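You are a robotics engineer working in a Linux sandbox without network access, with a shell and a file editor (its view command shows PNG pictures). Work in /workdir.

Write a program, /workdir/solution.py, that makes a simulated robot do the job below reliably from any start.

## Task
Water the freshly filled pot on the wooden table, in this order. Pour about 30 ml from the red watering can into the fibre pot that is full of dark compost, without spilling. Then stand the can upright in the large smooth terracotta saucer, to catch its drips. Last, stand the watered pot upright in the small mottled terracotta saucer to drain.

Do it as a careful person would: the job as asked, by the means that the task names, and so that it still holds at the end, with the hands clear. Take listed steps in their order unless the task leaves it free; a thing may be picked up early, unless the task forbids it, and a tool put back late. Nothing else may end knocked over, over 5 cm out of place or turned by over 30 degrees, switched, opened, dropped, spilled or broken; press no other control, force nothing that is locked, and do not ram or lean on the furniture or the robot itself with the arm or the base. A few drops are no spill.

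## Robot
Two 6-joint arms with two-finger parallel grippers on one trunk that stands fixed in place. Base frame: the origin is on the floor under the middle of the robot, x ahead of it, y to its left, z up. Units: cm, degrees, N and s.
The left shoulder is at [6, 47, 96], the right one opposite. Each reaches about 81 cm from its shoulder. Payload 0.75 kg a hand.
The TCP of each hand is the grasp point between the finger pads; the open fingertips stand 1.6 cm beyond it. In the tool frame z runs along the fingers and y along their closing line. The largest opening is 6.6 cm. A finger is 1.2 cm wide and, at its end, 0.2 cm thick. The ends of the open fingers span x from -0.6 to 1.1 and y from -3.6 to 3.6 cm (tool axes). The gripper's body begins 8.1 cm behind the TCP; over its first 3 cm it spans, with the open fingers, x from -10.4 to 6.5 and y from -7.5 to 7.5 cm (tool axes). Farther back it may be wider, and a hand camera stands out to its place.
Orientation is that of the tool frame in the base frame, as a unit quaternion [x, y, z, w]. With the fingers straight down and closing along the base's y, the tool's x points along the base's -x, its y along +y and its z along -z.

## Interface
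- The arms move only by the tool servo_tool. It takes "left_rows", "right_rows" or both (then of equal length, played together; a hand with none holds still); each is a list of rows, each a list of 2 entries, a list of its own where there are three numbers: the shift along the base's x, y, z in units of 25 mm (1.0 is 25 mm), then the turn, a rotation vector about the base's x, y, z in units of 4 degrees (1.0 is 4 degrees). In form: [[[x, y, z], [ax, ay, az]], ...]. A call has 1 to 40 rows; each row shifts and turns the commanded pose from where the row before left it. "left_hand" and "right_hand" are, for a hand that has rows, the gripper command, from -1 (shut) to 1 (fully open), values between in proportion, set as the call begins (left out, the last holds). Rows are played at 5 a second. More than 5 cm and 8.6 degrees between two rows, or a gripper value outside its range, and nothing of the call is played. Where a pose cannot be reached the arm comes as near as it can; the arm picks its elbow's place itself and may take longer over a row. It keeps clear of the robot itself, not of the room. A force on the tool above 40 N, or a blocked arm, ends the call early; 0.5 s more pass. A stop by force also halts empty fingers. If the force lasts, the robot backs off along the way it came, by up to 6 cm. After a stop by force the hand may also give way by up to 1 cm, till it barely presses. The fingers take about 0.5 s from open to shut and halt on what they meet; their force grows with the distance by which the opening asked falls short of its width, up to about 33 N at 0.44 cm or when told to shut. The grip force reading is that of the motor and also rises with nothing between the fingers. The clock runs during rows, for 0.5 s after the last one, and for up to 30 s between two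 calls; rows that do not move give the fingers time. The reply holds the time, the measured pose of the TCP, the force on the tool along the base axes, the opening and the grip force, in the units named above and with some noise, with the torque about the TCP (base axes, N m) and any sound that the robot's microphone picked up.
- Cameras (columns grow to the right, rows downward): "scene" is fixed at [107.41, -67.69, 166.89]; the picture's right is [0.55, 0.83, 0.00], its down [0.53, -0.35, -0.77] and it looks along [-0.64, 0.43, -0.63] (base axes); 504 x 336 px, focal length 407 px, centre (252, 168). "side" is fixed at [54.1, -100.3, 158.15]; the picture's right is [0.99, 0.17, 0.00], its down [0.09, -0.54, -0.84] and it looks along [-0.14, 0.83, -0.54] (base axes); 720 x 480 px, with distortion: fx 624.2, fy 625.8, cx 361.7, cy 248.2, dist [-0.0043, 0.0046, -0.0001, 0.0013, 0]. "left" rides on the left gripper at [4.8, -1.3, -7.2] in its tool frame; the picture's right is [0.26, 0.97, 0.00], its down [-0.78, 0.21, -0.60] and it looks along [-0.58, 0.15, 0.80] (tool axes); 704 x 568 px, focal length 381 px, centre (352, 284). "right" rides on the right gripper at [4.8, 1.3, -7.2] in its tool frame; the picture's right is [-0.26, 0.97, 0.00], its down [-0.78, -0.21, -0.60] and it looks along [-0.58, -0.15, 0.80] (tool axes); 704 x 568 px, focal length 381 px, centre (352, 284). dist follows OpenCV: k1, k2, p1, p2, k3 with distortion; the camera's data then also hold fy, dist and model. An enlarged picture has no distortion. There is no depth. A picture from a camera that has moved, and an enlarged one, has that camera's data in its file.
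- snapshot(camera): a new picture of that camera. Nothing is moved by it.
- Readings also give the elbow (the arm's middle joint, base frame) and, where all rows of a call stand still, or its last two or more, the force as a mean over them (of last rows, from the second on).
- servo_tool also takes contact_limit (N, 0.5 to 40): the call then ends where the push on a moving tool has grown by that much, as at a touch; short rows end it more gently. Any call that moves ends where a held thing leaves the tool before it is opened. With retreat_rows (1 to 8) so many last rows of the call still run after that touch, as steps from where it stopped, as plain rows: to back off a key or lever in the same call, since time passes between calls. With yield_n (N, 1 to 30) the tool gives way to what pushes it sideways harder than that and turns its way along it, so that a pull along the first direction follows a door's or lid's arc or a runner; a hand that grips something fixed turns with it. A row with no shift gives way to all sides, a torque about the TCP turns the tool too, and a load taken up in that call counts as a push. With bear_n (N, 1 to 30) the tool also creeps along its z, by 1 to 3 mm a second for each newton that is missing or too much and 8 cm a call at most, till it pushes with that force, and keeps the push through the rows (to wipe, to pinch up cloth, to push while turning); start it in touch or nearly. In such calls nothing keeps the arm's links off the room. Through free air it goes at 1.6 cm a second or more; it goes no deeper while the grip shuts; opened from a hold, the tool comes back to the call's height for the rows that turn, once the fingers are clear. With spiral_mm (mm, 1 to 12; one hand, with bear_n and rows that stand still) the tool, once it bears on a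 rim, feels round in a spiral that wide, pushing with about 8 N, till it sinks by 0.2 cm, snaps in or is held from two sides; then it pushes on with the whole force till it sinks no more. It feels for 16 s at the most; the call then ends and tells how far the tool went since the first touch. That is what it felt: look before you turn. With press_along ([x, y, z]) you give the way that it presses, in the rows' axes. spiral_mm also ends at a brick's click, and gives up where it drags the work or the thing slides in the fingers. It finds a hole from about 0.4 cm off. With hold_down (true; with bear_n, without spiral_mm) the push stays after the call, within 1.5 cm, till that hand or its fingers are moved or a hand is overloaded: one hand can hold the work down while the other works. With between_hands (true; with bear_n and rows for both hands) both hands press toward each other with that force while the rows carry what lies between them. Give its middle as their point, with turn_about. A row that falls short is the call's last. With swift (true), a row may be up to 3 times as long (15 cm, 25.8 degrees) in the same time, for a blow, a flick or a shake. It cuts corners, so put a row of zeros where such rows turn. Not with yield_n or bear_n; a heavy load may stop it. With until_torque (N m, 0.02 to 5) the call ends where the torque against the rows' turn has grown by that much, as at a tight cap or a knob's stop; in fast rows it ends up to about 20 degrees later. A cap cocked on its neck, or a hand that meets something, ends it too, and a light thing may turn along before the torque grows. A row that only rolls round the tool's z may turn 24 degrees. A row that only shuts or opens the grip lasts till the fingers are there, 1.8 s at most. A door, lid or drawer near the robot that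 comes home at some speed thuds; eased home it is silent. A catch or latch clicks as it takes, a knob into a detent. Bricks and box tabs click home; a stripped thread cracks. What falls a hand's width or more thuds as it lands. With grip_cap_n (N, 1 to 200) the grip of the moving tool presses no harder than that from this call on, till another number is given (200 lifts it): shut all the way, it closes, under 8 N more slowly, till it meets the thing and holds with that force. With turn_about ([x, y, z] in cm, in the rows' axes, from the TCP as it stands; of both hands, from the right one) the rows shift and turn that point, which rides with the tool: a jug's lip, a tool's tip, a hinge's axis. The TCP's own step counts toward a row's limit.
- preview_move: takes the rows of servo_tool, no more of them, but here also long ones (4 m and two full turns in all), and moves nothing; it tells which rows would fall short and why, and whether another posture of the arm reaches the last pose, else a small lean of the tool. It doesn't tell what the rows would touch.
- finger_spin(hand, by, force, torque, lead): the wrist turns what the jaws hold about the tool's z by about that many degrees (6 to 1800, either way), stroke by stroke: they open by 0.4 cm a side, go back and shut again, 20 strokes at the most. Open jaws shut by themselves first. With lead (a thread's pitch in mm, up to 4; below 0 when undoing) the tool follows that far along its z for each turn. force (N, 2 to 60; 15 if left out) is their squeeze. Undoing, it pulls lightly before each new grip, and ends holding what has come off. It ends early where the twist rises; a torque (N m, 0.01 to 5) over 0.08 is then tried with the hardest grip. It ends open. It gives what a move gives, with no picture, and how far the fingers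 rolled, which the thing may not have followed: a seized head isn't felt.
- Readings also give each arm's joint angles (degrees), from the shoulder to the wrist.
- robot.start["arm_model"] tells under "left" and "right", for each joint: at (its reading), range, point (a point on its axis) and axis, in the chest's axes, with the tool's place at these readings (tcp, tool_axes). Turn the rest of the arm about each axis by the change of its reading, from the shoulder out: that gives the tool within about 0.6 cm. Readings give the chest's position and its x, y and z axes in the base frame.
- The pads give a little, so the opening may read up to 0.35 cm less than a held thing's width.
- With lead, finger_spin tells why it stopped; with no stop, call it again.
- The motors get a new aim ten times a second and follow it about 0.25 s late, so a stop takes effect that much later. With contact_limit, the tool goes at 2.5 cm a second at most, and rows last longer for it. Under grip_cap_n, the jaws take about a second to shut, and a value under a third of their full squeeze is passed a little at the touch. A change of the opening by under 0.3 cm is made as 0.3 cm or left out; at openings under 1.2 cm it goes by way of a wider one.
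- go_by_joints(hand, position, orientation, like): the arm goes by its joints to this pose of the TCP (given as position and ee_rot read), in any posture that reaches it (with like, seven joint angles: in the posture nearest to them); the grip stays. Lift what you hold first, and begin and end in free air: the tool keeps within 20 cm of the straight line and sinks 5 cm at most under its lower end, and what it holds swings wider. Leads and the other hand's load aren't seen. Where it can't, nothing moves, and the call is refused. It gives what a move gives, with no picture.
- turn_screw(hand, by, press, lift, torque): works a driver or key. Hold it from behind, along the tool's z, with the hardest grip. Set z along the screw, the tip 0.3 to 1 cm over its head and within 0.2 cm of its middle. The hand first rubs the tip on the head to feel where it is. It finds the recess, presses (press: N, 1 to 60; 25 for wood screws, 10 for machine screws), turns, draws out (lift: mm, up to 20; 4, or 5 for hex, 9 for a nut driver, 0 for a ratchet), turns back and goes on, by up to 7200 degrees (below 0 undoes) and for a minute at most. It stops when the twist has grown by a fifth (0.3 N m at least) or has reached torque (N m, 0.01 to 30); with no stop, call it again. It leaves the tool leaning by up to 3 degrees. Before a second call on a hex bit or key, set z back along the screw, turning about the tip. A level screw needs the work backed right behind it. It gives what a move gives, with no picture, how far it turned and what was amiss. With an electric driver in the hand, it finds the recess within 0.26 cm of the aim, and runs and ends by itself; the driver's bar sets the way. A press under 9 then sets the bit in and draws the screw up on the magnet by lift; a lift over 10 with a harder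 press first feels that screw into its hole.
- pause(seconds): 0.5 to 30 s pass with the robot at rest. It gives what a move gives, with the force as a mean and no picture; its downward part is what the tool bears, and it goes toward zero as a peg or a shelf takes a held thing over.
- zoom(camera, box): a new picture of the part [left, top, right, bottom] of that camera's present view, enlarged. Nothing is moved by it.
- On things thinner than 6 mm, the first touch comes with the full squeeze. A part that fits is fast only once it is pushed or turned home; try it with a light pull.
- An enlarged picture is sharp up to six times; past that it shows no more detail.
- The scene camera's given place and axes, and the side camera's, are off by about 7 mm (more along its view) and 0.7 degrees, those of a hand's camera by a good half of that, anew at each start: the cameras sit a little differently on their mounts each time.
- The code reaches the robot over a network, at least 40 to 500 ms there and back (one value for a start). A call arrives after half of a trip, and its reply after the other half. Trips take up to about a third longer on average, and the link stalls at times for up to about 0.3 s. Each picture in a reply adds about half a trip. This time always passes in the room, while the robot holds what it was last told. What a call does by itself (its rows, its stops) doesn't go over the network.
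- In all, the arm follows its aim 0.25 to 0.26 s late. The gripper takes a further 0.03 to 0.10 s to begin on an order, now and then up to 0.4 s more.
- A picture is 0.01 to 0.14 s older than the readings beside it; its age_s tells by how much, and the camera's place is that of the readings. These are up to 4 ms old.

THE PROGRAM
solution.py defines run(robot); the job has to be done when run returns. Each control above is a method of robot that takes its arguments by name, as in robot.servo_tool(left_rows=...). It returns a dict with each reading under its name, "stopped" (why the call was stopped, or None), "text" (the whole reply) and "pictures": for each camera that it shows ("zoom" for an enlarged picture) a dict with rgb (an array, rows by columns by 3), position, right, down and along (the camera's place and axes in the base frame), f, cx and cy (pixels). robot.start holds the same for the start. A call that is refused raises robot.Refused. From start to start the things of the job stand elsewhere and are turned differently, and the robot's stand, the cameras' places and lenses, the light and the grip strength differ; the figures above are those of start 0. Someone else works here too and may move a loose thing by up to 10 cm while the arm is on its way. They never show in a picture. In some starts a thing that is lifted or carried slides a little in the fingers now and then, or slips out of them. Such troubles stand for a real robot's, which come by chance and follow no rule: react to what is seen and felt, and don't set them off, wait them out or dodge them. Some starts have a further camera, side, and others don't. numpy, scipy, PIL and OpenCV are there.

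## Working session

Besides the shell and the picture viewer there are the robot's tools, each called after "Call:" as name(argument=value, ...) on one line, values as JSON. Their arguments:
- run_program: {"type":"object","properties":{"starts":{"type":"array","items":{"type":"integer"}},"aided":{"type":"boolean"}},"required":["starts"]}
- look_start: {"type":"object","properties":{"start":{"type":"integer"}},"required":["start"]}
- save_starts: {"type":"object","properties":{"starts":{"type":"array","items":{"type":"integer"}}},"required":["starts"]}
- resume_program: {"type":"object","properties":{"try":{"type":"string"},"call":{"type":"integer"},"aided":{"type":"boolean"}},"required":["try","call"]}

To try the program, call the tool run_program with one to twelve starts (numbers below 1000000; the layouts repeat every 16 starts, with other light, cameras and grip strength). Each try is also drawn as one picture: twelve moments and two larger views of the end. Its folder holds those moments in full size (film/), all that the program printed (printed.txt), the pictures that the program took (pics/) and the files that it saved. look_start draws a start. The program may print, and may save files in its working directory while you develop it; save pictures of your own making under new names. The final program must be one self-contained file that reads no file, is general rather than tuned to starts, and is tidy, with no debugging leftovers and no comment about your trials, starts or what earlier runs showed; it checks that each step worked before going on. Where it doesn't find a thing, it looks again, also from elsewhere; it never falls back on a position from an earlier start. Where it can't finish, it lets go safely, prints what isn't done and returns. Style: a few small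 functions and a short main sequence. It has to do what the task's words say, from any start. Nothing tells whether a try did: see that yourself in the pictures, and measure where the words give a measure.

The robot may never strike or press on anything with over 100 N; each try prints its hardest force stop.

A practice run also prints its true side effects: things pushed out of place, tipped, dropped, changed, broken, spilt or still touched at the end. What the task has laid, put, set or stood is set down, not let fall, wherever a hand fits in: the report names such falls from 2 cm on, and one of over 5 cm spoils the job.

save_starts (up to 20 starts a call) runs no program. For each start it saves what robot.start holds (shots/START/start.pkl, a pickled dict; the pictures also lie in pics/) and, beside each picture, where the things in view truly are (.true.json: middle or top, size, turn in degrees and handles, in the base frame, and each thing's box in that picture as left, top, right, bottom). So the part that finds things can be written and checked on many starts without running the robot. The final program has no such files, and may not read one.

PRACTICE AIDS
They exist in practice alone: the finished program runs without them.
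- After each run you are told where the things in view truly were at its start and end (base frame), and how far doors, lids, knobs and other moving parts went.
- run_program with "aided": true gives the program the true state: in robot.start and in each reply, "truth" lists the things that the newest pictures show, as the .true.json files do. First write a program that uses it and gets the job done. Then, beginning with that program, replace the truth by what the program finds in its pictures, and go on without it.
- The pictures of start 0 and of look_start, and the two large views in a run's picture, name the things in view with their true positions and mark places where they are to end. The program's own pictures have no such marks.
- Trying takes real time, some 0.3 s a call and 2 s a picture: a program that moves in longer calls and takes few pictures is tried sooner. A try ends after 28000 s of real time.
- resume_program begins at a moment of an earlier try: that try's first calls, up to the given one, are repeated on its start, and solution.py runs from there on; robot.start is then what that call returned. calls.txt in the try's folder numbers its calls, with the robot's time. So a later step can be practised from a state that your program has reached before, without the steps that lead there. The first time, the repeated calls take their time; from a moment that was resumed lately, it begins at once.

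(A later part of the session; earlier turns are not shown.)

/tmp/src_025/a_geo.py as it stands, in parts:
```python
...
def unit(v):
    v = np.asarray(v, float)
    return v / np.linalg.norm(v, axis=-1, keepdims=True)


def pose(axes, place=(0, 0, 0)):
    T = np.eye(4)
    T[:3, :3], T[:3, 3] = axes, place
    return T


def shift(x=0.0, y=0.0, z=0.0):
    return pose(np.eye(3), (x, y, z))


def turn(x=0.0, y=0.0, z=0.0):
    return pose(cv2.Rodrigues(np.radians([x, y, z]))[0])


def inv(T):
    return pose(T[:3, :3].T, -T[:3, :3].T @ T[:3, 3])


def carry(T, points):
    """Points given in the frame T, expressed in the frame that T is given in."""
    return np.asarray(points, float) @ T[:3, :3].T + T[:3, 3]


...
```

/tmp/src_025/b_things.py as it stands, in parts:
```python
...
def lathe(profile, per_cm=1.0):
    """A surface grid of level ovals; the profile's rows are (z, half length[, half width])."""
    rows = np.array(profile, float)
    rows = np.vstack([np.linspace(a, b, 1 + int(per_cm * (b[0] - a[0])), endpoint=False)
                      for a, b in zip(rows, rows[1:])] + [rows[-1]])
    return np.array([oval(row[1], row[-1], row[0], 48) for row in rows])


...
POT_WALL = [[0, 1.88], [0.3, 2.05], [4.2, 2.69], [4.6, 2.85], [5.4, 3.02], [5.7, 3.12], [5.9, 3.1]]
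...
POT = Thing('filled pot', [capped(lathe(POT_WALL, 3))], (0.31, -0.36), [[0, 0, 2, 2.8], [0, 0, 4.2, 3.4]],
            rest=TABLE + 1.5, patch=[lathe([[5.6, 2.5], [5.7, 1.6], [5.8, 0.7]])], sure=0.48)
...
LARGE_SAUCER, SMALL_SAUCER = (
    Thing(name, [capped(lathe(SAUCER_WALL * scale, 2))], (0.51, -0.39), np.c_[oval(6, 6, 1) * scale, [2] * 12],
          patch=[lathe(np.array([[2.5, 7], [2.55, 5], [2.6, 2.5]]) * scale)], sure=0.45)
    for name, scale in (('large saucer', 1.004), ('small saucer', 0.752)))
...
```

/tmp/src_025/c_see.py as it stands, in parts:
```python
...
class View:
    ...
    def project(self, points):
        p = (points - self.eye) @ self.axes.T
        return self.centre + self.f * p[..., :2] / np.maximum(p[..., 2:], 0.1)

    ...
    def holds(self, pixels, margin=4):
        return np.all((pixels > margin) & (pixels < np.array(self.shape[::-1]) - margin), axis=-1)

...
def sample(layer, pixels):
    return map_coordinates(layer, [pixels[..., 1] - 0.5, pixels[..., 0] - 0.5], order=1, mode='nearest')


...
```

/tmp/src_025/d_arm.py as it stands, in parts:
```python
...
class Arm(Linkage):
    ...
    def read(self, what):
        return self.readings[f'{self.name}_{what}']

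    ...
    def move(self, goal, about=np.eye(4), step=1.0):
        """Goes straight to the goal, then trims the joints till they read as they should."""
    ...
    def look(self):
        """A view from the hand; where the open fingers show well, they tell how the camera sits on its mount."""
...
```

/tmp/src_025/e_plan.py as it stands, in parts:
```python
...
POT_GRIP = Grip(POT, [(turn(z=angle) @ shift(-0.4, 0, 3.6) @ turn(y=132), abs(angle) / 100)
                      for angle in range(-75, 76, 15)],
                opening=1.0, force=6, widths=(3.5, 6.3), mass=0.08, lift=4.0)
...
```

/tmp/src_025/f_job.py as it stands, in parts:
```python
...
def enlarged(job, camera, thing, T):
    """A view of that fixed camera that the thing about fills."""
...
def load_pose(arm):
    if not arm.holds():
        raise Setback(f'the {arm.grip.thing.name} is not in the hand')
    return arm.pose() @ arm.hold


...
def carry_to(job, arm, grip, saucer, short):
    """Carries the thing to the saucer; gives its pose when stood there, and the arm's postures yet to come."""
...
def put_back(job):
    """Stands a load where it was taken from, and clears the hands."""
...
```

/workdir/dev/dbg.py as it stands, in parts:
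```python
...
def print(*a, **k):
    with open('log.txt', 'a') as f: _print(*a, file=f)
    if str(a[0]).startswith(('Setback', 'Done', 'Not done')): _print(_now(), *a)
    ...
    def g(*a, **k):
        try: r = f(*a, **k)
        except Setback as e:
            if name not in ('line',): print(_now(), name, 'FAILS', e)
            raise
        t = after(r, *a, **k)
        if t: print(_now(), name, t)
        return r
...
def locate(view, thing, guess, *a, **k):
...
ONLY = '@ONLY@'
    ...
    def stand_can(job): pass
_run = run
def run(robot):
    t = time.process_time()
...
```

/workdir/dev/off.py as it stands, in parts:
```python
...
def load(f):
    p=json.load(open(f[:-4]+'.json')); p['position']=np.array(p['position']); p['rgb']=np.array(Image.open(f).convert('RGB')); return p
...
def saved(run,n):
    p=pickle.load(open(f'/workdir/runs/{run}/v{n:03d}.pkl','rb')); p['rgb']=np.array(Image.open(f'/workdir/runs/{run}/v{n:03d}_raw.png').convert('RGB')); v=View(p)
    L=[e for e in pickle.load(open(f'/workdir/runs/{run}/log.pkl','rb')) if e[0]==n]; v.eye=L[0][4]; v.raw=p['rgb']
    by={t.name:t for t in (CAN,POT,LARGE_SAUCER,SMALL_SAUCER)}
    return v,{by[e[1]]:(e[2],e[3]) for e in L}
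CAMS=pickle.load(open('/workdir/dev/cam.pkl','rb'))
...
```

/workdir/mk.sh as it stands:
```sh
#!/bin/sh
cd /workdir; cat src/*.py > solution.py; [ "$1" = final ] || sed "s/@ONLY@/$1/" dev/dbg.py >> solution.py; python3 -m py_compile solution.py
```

View /workdir/my/a.png

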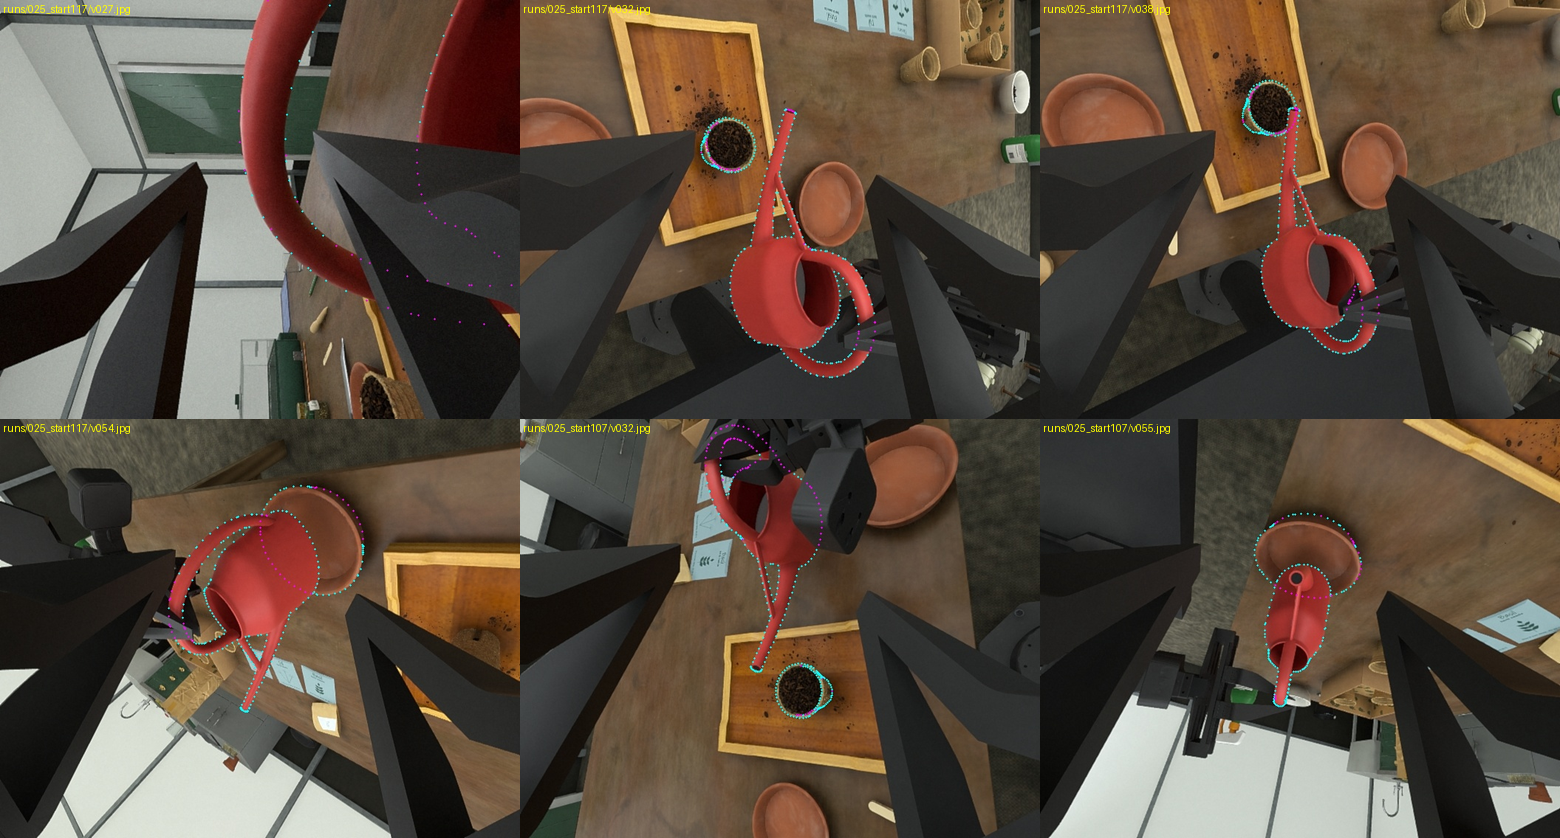

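```bash
cd /workdir && cat > dev/t30.py <<'E'
exec(open('/workdir/dev/off.py').read())
import re,os
from scipy.optimize import minimize
def grain(view,s=4):
    return cv2.GaussianBlur(view.light,(0,0),s)-cv2.GaussianBlur(view.light,(0,0),4*s)
def slid(ref,T0,view,T1,tool):
    wall=lathe(POT_WALL[1:-2],7); wall=np.concatenate([wall,carry(turn(z=3.75),wall)],1)
    P=wall.reshape(-1,3); X=carry(T0,P); n=unit(P*[1,1,0])@T0[:3,:3].T
    k=(np.sum(n*unit(ref.eye-X),1)>0.45)&ref.holds(ref.project(X)); P=P[k]
    def norm(v): v=v-v.mean(-1,keepdims=True); return unit(v+1e-9)
    best=np.zeros(6); L=carry(inv(tool)@T1,P)
    def poses(p): return tool@shift(*p[:3])@turn(*p[3:])
    for s,step,ns in ((8,np.array([.2,.2,.2,0,4,0]),(4,3,4,0,10,0)),(4,np.array([.07,.07,.07,2,1.5,2]),(2,2,2,1,2,1))):
        a=norm(sample(grain(ref,s),ref.project(carry(T0,P)))); g=grain(view,s)
        sh=best[:3]+np.stack(np.meshgrid(*[np.arange(-m,m+1)*d for m,d in zip(ns[:3],step[:3])]),-1).reshape(-1,3)
        res=[]
        for r in best[3:]+np.stack(np.meshgrid(*[np.arange(-m,m+1)*d for m,d in zip(ns[3:],step[3:])]),-1).reshape(-1,3):
            px=view.project(carry(tool,carry(turn(*r),L)+sh[:,None])); px=np.clip(px,0,np.array(g.shape[::-1])-1).astype(int)
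            c=norm(g[px[...,1],px[...,0]])@a; res.append((c.max(),np.r_[sh[c.argmax()],r]))
        sc,best=max(res,key=lambda x:x[0])
        if s==8: prof=[round(float(x[0]),2) for x in res[::2]]
    return sc,best,len(P),prof
for r in sorted(glob.glob('runs/'+sys.argv[1])):
    run=os.path.basename(r); L=open(r+'/log.txt').read().split('\n')
    for i,l in enumerate(L):
        m=re.search(r'pick width (\S+) force (\S+) tool in thing \[(.*?)\] ypr \[(.*?)\]',l)
        if not m or float(m[1])<3: continue
        H=pose(Rotation.from_euler('ZYX',np.array(m[4].split(),float),degrees=True).as_matrix(),np.array(m[3].split(),float))
        n=next((int(re.search(r'see#(\d+)',k)[1]) for k in L[i:] if 'see#' in k and 'small' in k),None)
        n0=int(re.search(r'see#(\d+)',L[i-1])[1])
        v0,d0=saved(run,n0); v,d=saved(run,n); p=pickle.load(open(f'{r}/v{n:03d}.pkl','rb'))
        tool=pose(v.axes.T,np.array(p['position']))@inv(CAMS['left'])
        p0=pickle.load(open(f'{r}/v{n0:03d}.pkl','rb')); tool0=pose(v0.axes.T,np.array(p0['position']))@inv(CAMS['left'])
        t=time.time(); sc,best,N,prof=slid(v0,d0[POT][1],v,tool@inv(tool0)@d0[POT][1],tool)
        print(run,'%.2f'%sc,best,N,'%.1fs'%(time.time()-t),prof)
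E
python3 dev/t30.py '024*' > /tmp/a.txt & python3 dev/t30.py '025*' >/tmp/b.txt; wait; cat /tmp/a.txt /tmp/b.txt
```

```text
024_start100 0.71 [-0.27  0.2   0.94 -2.   -3.    2.  ] 966 2.8s [0.44, 0.47, 0.57, 0.63, 0.65, 0.67, 0.65, 0.57, 0.58, 0.52, 0.27]
024_start101 0.71 [ -0.13   0.54  -0.46   2.   -15.    -2.  ] 980 3.1s [0.48, 0.56, 0.6, 0.61, 0.59, 0.54, 0.49, 0.47, 0.45, 0.34, 0.14]
024_start102 0.64 [ 0.14  0.2  -0.26 -2.   -5.   -2.  ] 950 2.3s [0.42, 0.45, 0.45, 0.48, 0.5, 0.48, 0.47, 0.44, 0.42, 0.39, 0.36]
024_start103 0.43 [ 0.66 -0.27 -0.33  0.   14.5   2.  ] 950 2.4s [0.37, 0.45, 0.5, 0.47, 0.44, 0.46, 0.51, 0.52, 0.46, 0.37, 0.31]
024_start104 0.73 [-0.33  0.13  0.66 -2.   -8.    2.  ] 942 2.5s [0.35, 0.41, 0.52, 0.61, 0.63, 0.61, 0.52, 0.52, 0.49, 0.34, 0.16]
024_start106 0.65 [ -0.53   0.53   0.33  -2.   -17.     0.  ] 949 2.8s [0.5, 0.57, 0.63, 0.62, 0.58, 0.52, 0.5, 0.47, 0.42, 0.41, 0.19]
024_start108 0.75 [-0.06  0.33  0.87  2.   11.    0.  ] 980 2.5s [0.47, 0.55, 0.61, 0.66, 0.69, 0.68, 0.69, 0.64, 0.55, 0.45, 0.34]
024_start109 0.71 [ -0.67   0.06   0.8   -2.   -13.     2.  ] 960 2.4s [0.31, 0.44, 0.52, 0.54, 0.52, 0.51, 0.48, 0.45, 0.44, 0.4, 0.29]
024_start110 0.21 [ 0.66 -0.67 -0.26  2.   13.   -2.  ] 986 2.8s [0.37, 0.38, 0.37, 0.33, 0.38, 0.4, 0.44, 0.44, 0.42, 0.37, 0.31]
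024_start111 0.72 [ -0.53  -0.47   0.73   0.   -13.     0.  ] 943 2.5s [0.51, 0.5, 0.52, 0.56, 0.54, 0.5, 0.44, 0.4, 0.38, 0.31, 0.18]
025_start104 0.74 [-0.2  -0.07  0.4  -2.   -7.    2.  ] 969 2.7s [0.32, 0.46, 0.56, 0.6, 0.63, 0.63, 0.59, 0.51, 0.45, 0.35, 0.16]
025_start105 0.74 [-0.33 -0.07  0.87  2.   -6.5   2.  ] 983 2.3s [0.37, 0.42, 0.46, 0.48, 0.5, 0.48, 0.47, 0.46, 0.42, 0.36, 0.24]
025_start107 0.67 [ -0.07   0.27  -0.66   0.   -19.    -2.  ] 980 2.4s [0.46, 0.51, 0.51, 0.52, 0.44, 0.37, 0.35, 0.32, 0.33, 0.32, 0.27]
025_start108 0.77 [-0.07  0.4   0.94  0.    8.    0.  ] 980 2.8s [0.46, 0.56, 0.62, 0.64, 0.68, 0.69, 0.71, 0.66, 0.53, 0.41, 0.3]
025_start112 0.70 [-0.2   0.13  0.54 -2.   -6.5   2.  ] 939 2.4s [0.44, 0.49, 0.58, 0.63, 0.64, 0.61, 0.55, 0.55, 0.59, 0.33, 0.11]
025_start113 0.43 [ 0.46 -0.4  -0.26 -2.   10.5   2.  ] 956 2.6s [0.29, 0.38, 0.45, 0.47, 0.48, 0.48, 0.52, 0.52, 0.48, 0.39, 0.24]
025_start114 0.72 [-0.47  0.13  0.74 -2.   -7.    2.  ] 960 2.3s [0.39, 0.35, 0.5, 0.57, 0.58, 0.58, 0.5, 0.43, 0.42, 0.34, 0.18]
025_start115 0.78 [-0.33  0.13  0.54 -2.   -6.5   2.  ] 980 2.5s [0.34, 0.41, 0.55, 0.61, 0.63, 0.62, 0.57, 0.51, 0.47, 0.39, 0.18]
025_start116 0.65 [ -0.4    0.33   0.66  -2.   -13.     0.  ] 902 2.6s [0.42, 0.47, 0.58, 0.67, 0.66, 0.66, 0.59, 0.56, 0.59, 0.5, 0.17]
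025_start117 0.65 [ -0.27   0.54  -0.26   0.   -11.    -2.  ] 977 3.1s [0.42, 0.5, 0.56, 0.6, 0.63, 0.59, 0.56, 0.55, 0.53, 0.44, 0.32]
025_start118 0.50 [ 0.14  0.27 -0.53  2.    9.   -2.  ] 983 1.6s [0.36, 0.42, 0.48, 0.5, 0.5, 0.51, 0.52, 0.51, 0.47, 0.41, 0.42]
025_start119 0.67 [ 0.34  0.    0.87  2.   19.   -2.  ] 1008 1.4s [0.3, 0.39, 0.46, 0.48, 0.48, 0.48, 0.47, 0.48, 0.46, 0.42, 0.27]
```

```bash
cd /workdir && python3 - <<'E'
s=open('dev/dbg.py').read()
s=s.replace("_run = run\n",'''if 'tilt' in ONLY:
    def stand_pot(job):
        arm = job.left
        k = int(job.robot.start['left_position'][0] * 100) % 3
        grip = POT_GRIP._replace(force=(10, 18, 200)[k]); print('Done force', grip.force)
        carry_to(job, arm, grip, SMALL_SAUCER, 6)
        base = arm.tool(arm.aim)
        for a in (0, 15, 28, -15, 0):
            arm.move(base @ turn(y=a))
            T = load_pose(arm)
            for camera in job.fixed:
                with contextlib.suppress(Setback): locate(enlarged(job, camera, POT, T), POT, T)
            print('tilt', a, arm.read('grip_width'), arm.read('grasp_force'))
            pickle.dump((arm.hold, arm.bias, base), open('hold.pkl', 'wb'))
            with contextlib.suppress(Setback): locate(arm.look(), POT, T)
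        put_back(job)
_run = run
''')
open('dev/dbg.py','w').write(s)
E
./mk.sh pot,tilt
```

```text
(no output)
```

Call:
run_program(starts=[118,112,3,9,13,10])

```text
start 118: the program ran to its end; ended at 97 s after 77 calls; force stops 0; side effects: none; picture: runs/026_start118/film.png
truly, at the start (base frame, cm): small watering can middle [62.0, -30.3, 93.3], turned 90.0 degrees; filled fibre pot middle [58.7, 0.4, 89.5], turned 136.0 degrees; plant saucer middle [46.5, -32.6, 86.4], turned 176.0 degrees; plant saucer middle [64.1, 18.8, 86.0], turned -156.0 degrees; wooden plant label middle [47.9, 14.6, 85.7], turned 165.0 degrees; wooden plant label middle [48.0, 14.6, 85.5], turned 165.0 degrees; wooden plant label middle [47.9, 14.6, 85.3], turned 165.0 degrees; wooden plant label middle [47.9, 14.6, 85.1], turned 166.0 degrees; wooden pot tamper middle [47.0, 30.0, 88.3], turned 90.0 degrees; plant mister middle [50.0, -93.0, 96.2], turned 30.0 degrees; bamboo tray middle [61.6, 0.4, 86.1], turned 92.0 degrees
truly, at the end (base frame, cm): small watering can middle [62.0, -30.3, 93.3], turned 90.0 degrees; filled fibre pot middle [59.2, 0.6, 89.7], turned 136.0 degrees; plant saucer middle [46.5, -32.6, 86.4], turned 176.0 degrees; plant saucer middle [64.1, 18.8, 86.0], turned -156.0 degrees; kitchen roll middle [51.0, 56.0, 96.5], turned 90.0 degrees; empty fibre pot middle [47.5, 40.0, 87.9], turned 150.0 degrees; wooden pot tamper middle [47.0, 30.0, 88.3], turned 90.0 degrees; lid middle [61.5, 47.5, 90.6], turned 90.0 degrees; wooden plant label middle [47.9, 14.6, 85.7], turned 165.0 degrees; wooden plant label middle [48.0, 14.6, 85.5], turned 165.0 degrees; wooden plant label middle [47.9, 14.6, 85.3], turned 165.0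 degrees; wooden plant label middle [47.9, 14.6, 85.1], turned 166.0 degrees; jar of coriander seed middle [61.5, 47.5, 87.9], turned 90.0 degrees
   0.0 Done force 10
  97.2 Done: 0 ml poured, and the can and the pot stand in their saucers.

start 112: the program ran to its end; ended at 107 s after 74 calls; force stops 0; side effects: none; picture: runs/026_start112/film.png
truly, at the start (base frame, cm): small watering can middle [66.8, -15.3, 93.3], turned -114.0 degrees; filled fibre pot middle [58.7, 10.4, 89.5], turned 136.0 degrees; plant saucer middle [46.1, -28.2, 86.4], turned -178.0 degrees; plant saucer middle [58.6, 27.7, 86.0], turned -180.0 degrees; plant mister trigger middle [47.3, -84.5, 103.0], turned to -0.0 degrees (shut 0.0, open 20.0); plant mister middle [50.0, -83.0, 96.2], turned 30.0 degrees; wooden plant label middle [47.9, 24.6, 85.7], turned 165.0 degrees; wooden plant label middle [48.0, 24.6, 85.5], turned 165.0 degrees; wooden plant label middle [47.9, 24.6, 85.3], turned 165.0 degrees; wooden plant label middle [47.9, 24.6, 85.1], turned 166.0 degrees; wooden pot tamper middle [47.0, 40.0, 88.3], turned 90.0 degrees; bamboo tray middle [61.6, 10.4, 86.1], turned 92.0 degrees
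truly, at the end (base frame, cm): small watering can middle [66.8, -15.3, 93.3], turned -114.0 degrees; filled fibre pot middle [58.9, 10.4, 89.5], turned 135.0 degrees; plant saucer middle [46.1, -28.2, 86.4], turned -178.0 degrees; plant saucer middle [58.6, 27.7, 86.0], turned -180.0 degrees; wooden pot tamper middle [47.0, 40.0, 88.3], turned 90.0 degrees; empty fibre pot middle [47.5, 50.0, 87.9], turned 150.0 degrees; wooden plant label middle [47.9, 24.6, 85.7], turned 165.0 degrees; wooden plant label middle [48.0, 24.6, 85.5], turned 165.0 degrees; wooden plant label middle [47.9, 24.6, 85.3], turned 165.0 degrees; wooden plant label middle [47.9, 24.6, 85.1], turned 166.0 degrees; kitchen roll middle [51.0, 66.0, 96.5], turned 90.0 degrees; lid middle [61.5, 57.5, 90.6], turned 90.0 degrees; steel seed scoop middle [65.5, 38.5, 85.4], turned -5.0 degrees
truly, parts that move: plant mister trigger turns from 0 (shut) to 20 (open) degrees: -0 at the start, -0 to -0 on the way, -0 at the end
   0.0 Done force 200
 106.7 Done: 0 ml poured, and the can and the pot stand in their saucers.

start 3: the program ran to its end; ended at 82 s after 78 calls; force stops 0; side effects: none; picture: runs/026_start3/film.png
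truly, at the start (base frame, cm): small watering can middle [62.0, -25.3, 93.3], turned 90.0 degrees; filled fibre pot middle [58.7, 5.4, 89.5], turned 136.0 degrees; plant saucer middle [46.9, -25.2, 86.4], turned 77.0 degrees; plant saucer middle [61.5, 24.6, 86.0], turned 8.0 degrees; plant mister trigger middle [47.3, -89.5, 103.0], turned to -0.0 degrees (shut 0.0, open 20.0); wooden plant label middle [47.9, 19.6, 85.7], turned 165.0 degrees; wooden plant label middle [48.0, 19.6, 85.5], turned 165.0 degrees; wooden plant label middle [47.9, 19.6, 85.3], turned 165.0 degrees; wooden plant label middle [47.9, 19.6, 85.1], turned 166.0 degrees; plant mister middle [50.0, -88.0, 96.2], turned 30.0 degrees; wooden pot tamper middle [47.0, 35.0, 88.3], turned 90.0 degrees; bamboo tray middle [61.6, 5.4, 86.1], turned 92.0 degrees
truly, at the end (base frame, cm): small watering can middle [62.0, -25.3, 93.3], turned 90.0 degrees; filled fibre pot middle [58.0, 5.5, 89.5], turned 137.0 degrees; plant saucer middle [46.9, -25.2, 86.4], turned 77.0 degrees; plant saucer middle [61.5, 24.6, 86.0], turned 8.0 degrees; wooden pot tamper middle [47.0, 35.0, 88.3], turned 90.0 degrees; empty fibre pot middle [47.5, 45.0, 87.9], turned 150.0 degrees; kitchen roll middle [51.0, 61.0, 96.5], turned 90.0 degrees; wooden plant label middle [47.9, 19.6, 85.7], turned 165.0 degrees; wooden plant label middle [48.0, 19.6, 85.5], turned 165.0 degrees; wooden plant label middle [47.9, 19.6, 85.3], turned 165.0 degrees; wooden plant label middle [47.9, 19.6, 85.1], turned 166.0 degrees; lid middle [61.5, 52.5, 90.6], turned 90.0 degrees; jar of coriander seed middle [61.5, 52.5, 87.9], turned 90.0 degrees; steel seed scoop middle [65.5, 33.5, 85.4], turned -5.0 degrees
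truly, parts that move: plant mister trigger turns from 0 (shut) to 20 (open) degrees: -0 at the start, -0 to -0 on the way, -0 at the end
   0.0 Done force 10
  82.2 Done: 0 ml poured, and the can and the pot stand in their saucers.

start 9: the program ran to its end; ended at 272 s after 211 calls; force stops 0; side effects: pot was dropped, not set down; picture: runs/026_start9/film.png
truly, at the start (base frame, cm): small watering can middle [55.8, -18.8, 93.3], turned -14.0 degrees; filled fibre pot middle [53.7, 0.4, 89.5], turned 136.0 degrees; plant saucer middle [42.4, -35.7, 86.4], turned -100.0 degrees; plant saucer middle [55.0, 18.0, 86.0], turned 90.0 degrees; wooden plant label middle [42.9, 14.6, 85.7], turned 165.0 degrees; wooden plant label middle [43.0, 14.6, 85.5], turned 165.0 degrees; wooden plant label middle [42.9, 14.6, 85.3], turned 165.0 degrees; wooden plant label middle [42.9, 14.6, 85.1], turned 166.0 degrees; plant mister trigger middle [42.3, -94.5, 103.0], turned to -0.0 degrees (shut 0.0, open 20.0); wooden pot tamper middle [42.0, 30.0, 88.3], turned 90.0 degrees; plant mister middle [45.0, -93.0, 96.2], turned 30.0 degrees; bamboo tray middle [56.6, 0.4, 86.1], turned 92.0 degrees; empty fibre pot middle [42.5, 40.0, 87.9], turned 150.0 degrees
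truly, at the end (base frame, cm): small watering can middle [55.8, -18.8, 93.3], turned -14.0 degrees; filled fibre pot middle [47.3, 19.8, 87.9], turned 154.0 degrees; plant saucer middle [42.4, -35.7, 86.4], turned -100.0 degrees; plant saucer middle [55.0, 18.0, 86.0], turned 90.0 degrees; kitchen roll middle [46.0, 56.0, 96.5], turned 90.0 degrees; empty fibre pot middle [42.5, 40.0, 87.9], turned 150.0 degrees; wooden pot tamper middle [42.0, 30.0, 88.3], turned 90.0 degrees; wooden plant label middle [42.9, 14.6, 85.7], turned 165.0 degrees; wooden plant label middle [43.0, 14.6, 85.5], turned 165.0 degrees; wooden plant label middle [42.9, 14.6, 85.3], turned 165.0 degrees; wooden plant label middle [42.9, 14.6, 85.1], turned 166.0 degrees; steel seed scoop middle [60.5, 28.5, 85.4], turned -5.0 degrees; empty fibre pot middle [66.5, -45.0, 87.9], turned 130.0 degrees
truly, parts that move: plant mister trigger turns from 0 (shut) to 20 (open) degrees: -0 at the start, -0 to -0 on the way, -0 at the end
   0.0 Done force 200
  38.6 Setback: the filled pot is not in the hand.
  51.4 Done force 200
  74.8 Setback: the filled pot does not show where it should.
  87.8 Done force 200
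 117.7 Setback: the filled pot does not show where it should.
 136.3 Done force 200
 169.7 Setback: the filled pot does not show where it should.
 187.6 Done force 200
 218.8 Setback: the filled pot does not show where it should.
 236.5 Done force 200
 256.3 Setback: the filled pot does not show where it should.
 271.6 Not done, as the filled pot does not show where it should: standing the pot in the small saucer.

start 13: the program ran to its end; ended at 104 s after 75 calls; force stops 0; side effects: none; picture: runs/026_start13/film.png
truly, at the start (base frame, cm): small watering can middle [62.0, -25.3, 93.3], turned 90.0 degrees; filled fibre pot middle [58.7, 5.4, 89.5], turned 136.0 degrees; plant saucer middle [48.8, -22.6, 86.4], turned -1.0 degrees; plant saucer middle [60.0, 23.0, 86.0], turned 90.0 degrees; plant mister trigger middle [47.3, -89.5, 103.0], turned to -0.0 degrees (shut 0.0, open 20.0); wooden plant label middle [47.9, 19.6, 85.7], turned 165.0 degrees; wooden plant label middle [48.0, 19.6, 85.5], turned 165.0 degrees; wooden plant label middle [47.9, 19.6, 85.3], turned 165.0 degrees; wooden plant label middle [47.9, 19.6, 85.1], turned 166.0 degrees; plant mister middle [50.0, -88.0, 96.2], turned 30.0 degrees; wooden pot tamper middle [47.0, 35.0, 88.3], turned 90.0 degrees; bamboo tray middle [61.6, 5.4, 86.1], turned 92.0 degrees
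truly, at the end (base frame, cm): small watering can middle [62.0, -25.3, 93.3], turned 90.0 degrees; filled fibre pot middle [58.8, 5.1, 89.5], turned 136.0 degrees; plant saucer middle [48.8, -22.6, 86.4], turned -1.0 degrees; plant saucer middle [60.0, 23.0, 86.0], turned 90.0 degrees; wooden pot tamper middle [47.0, 35.0, 88.3], turned 90.0 degrees; empty fibre pot middle [47.5, 45.0, 87.9], turned 150.0 degrees; kitchen roll middle [51.0, 61.0, 96.5], turned 90.0 degrees; wooden plant label middle [47.9, 19.6, 85.7], turned 165.0 degrees; wooden plant label middle [48.0, 19.6, 85.5], turned 165.0 degrees; wooden plant label middle [47.9, 19.6, 85.3], turned 165.0 degrees; steel seed scoop middle [65.5, 33.5, 85.4], turned -5.0 degrees
truly, parts that move: plant mister trigger turns from 0 (shut) to 20 (open) degrees: -0 at the start, -0 to -0 on the way, -0 at the end
   0.0 Done force 18
 103.7 Done: 0 ml poured, and the can and the pot stand in their saucers.

start 10: the program ran to its end; ended at 114 s after 75 calls; force stops 0; side effects: none; picture: runs/026_start10/film.png
truly, at the start (base frame, cm): small watering can middle [62.0, -25.3, 93.3], turned 90.0 degrees; filled fibre pot middle [58.7, 5.4, 89.5], turned 136.0 degrees; plant saucer middle [46.8, -20.6, 86.4], turned 161.0 degrees; plant saucer middle [59.7, 24.0, 86.0], turned -83.0 degrees; wooden plant label middle [47.9, 19.6, 85.7], turned 165.0 degrees; wooden plant label middle [48.0, 19.6, 85.5], turned 165.0 degrees; wooden plant label middle [47.9, 19.6, 85.3], turned 165.0 degrees; wooden plant label middle [47.9, 19.6, 85.1], turned 166.0 degrees; plant mister middle [50.0, -88.0, 96.2], turned 30.0 degrees; wooden pot tamper middle [47.0, 35.0, 88.3],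 turned 90.0 degrees; bamboo tray middle [61.6, 5.4, 86.1], turned 92.0 degrees
truly, at the end (base frame, cm): small watering can middle [62.0, -25.3, 93.3], turned 90.0 degrees; filled fibre pot middle [58.8, 5.6, 89.5], turned 132.0 degrees; plant saucer middle [46.8, -20.6, 86.4], turned 161.0 degrees; plant saucer middle [59.7, 24.0, 86.0], turned -83.0 degrees; wooden pot tamper middle [47.0, 35.0, 88.3], turned 90.0 degrees; empty fibre pot middle [47.5, 45.0, 87.9], turned 150.0 degrees; kitchen roll middle [51.0, 61.0, 96.5], turned 90.0 degrees; wooden plant label middle [47.9, 19.6, 85.7], turned 165.0 degrees; wooden plant label middle [48.0, 19.6, 85.5], turned 165.0 degrees; wooden plant label middle [47.9, 19.6, 85.3], turned 165.0 degrees; wooden plant label middle [47.9, 19.6, 85.1], turned 166.0 degrees; lid middle [61.5, 52.5, 90.6], turned 90.0 degrees; jar of coriander seed middle [61.5, 52.5, 87.9], turned 90.0 degrees
   0.0 Done force 18
 113.5 Done: 0 ml poured, and the can and the pot stand in their saucers.
```

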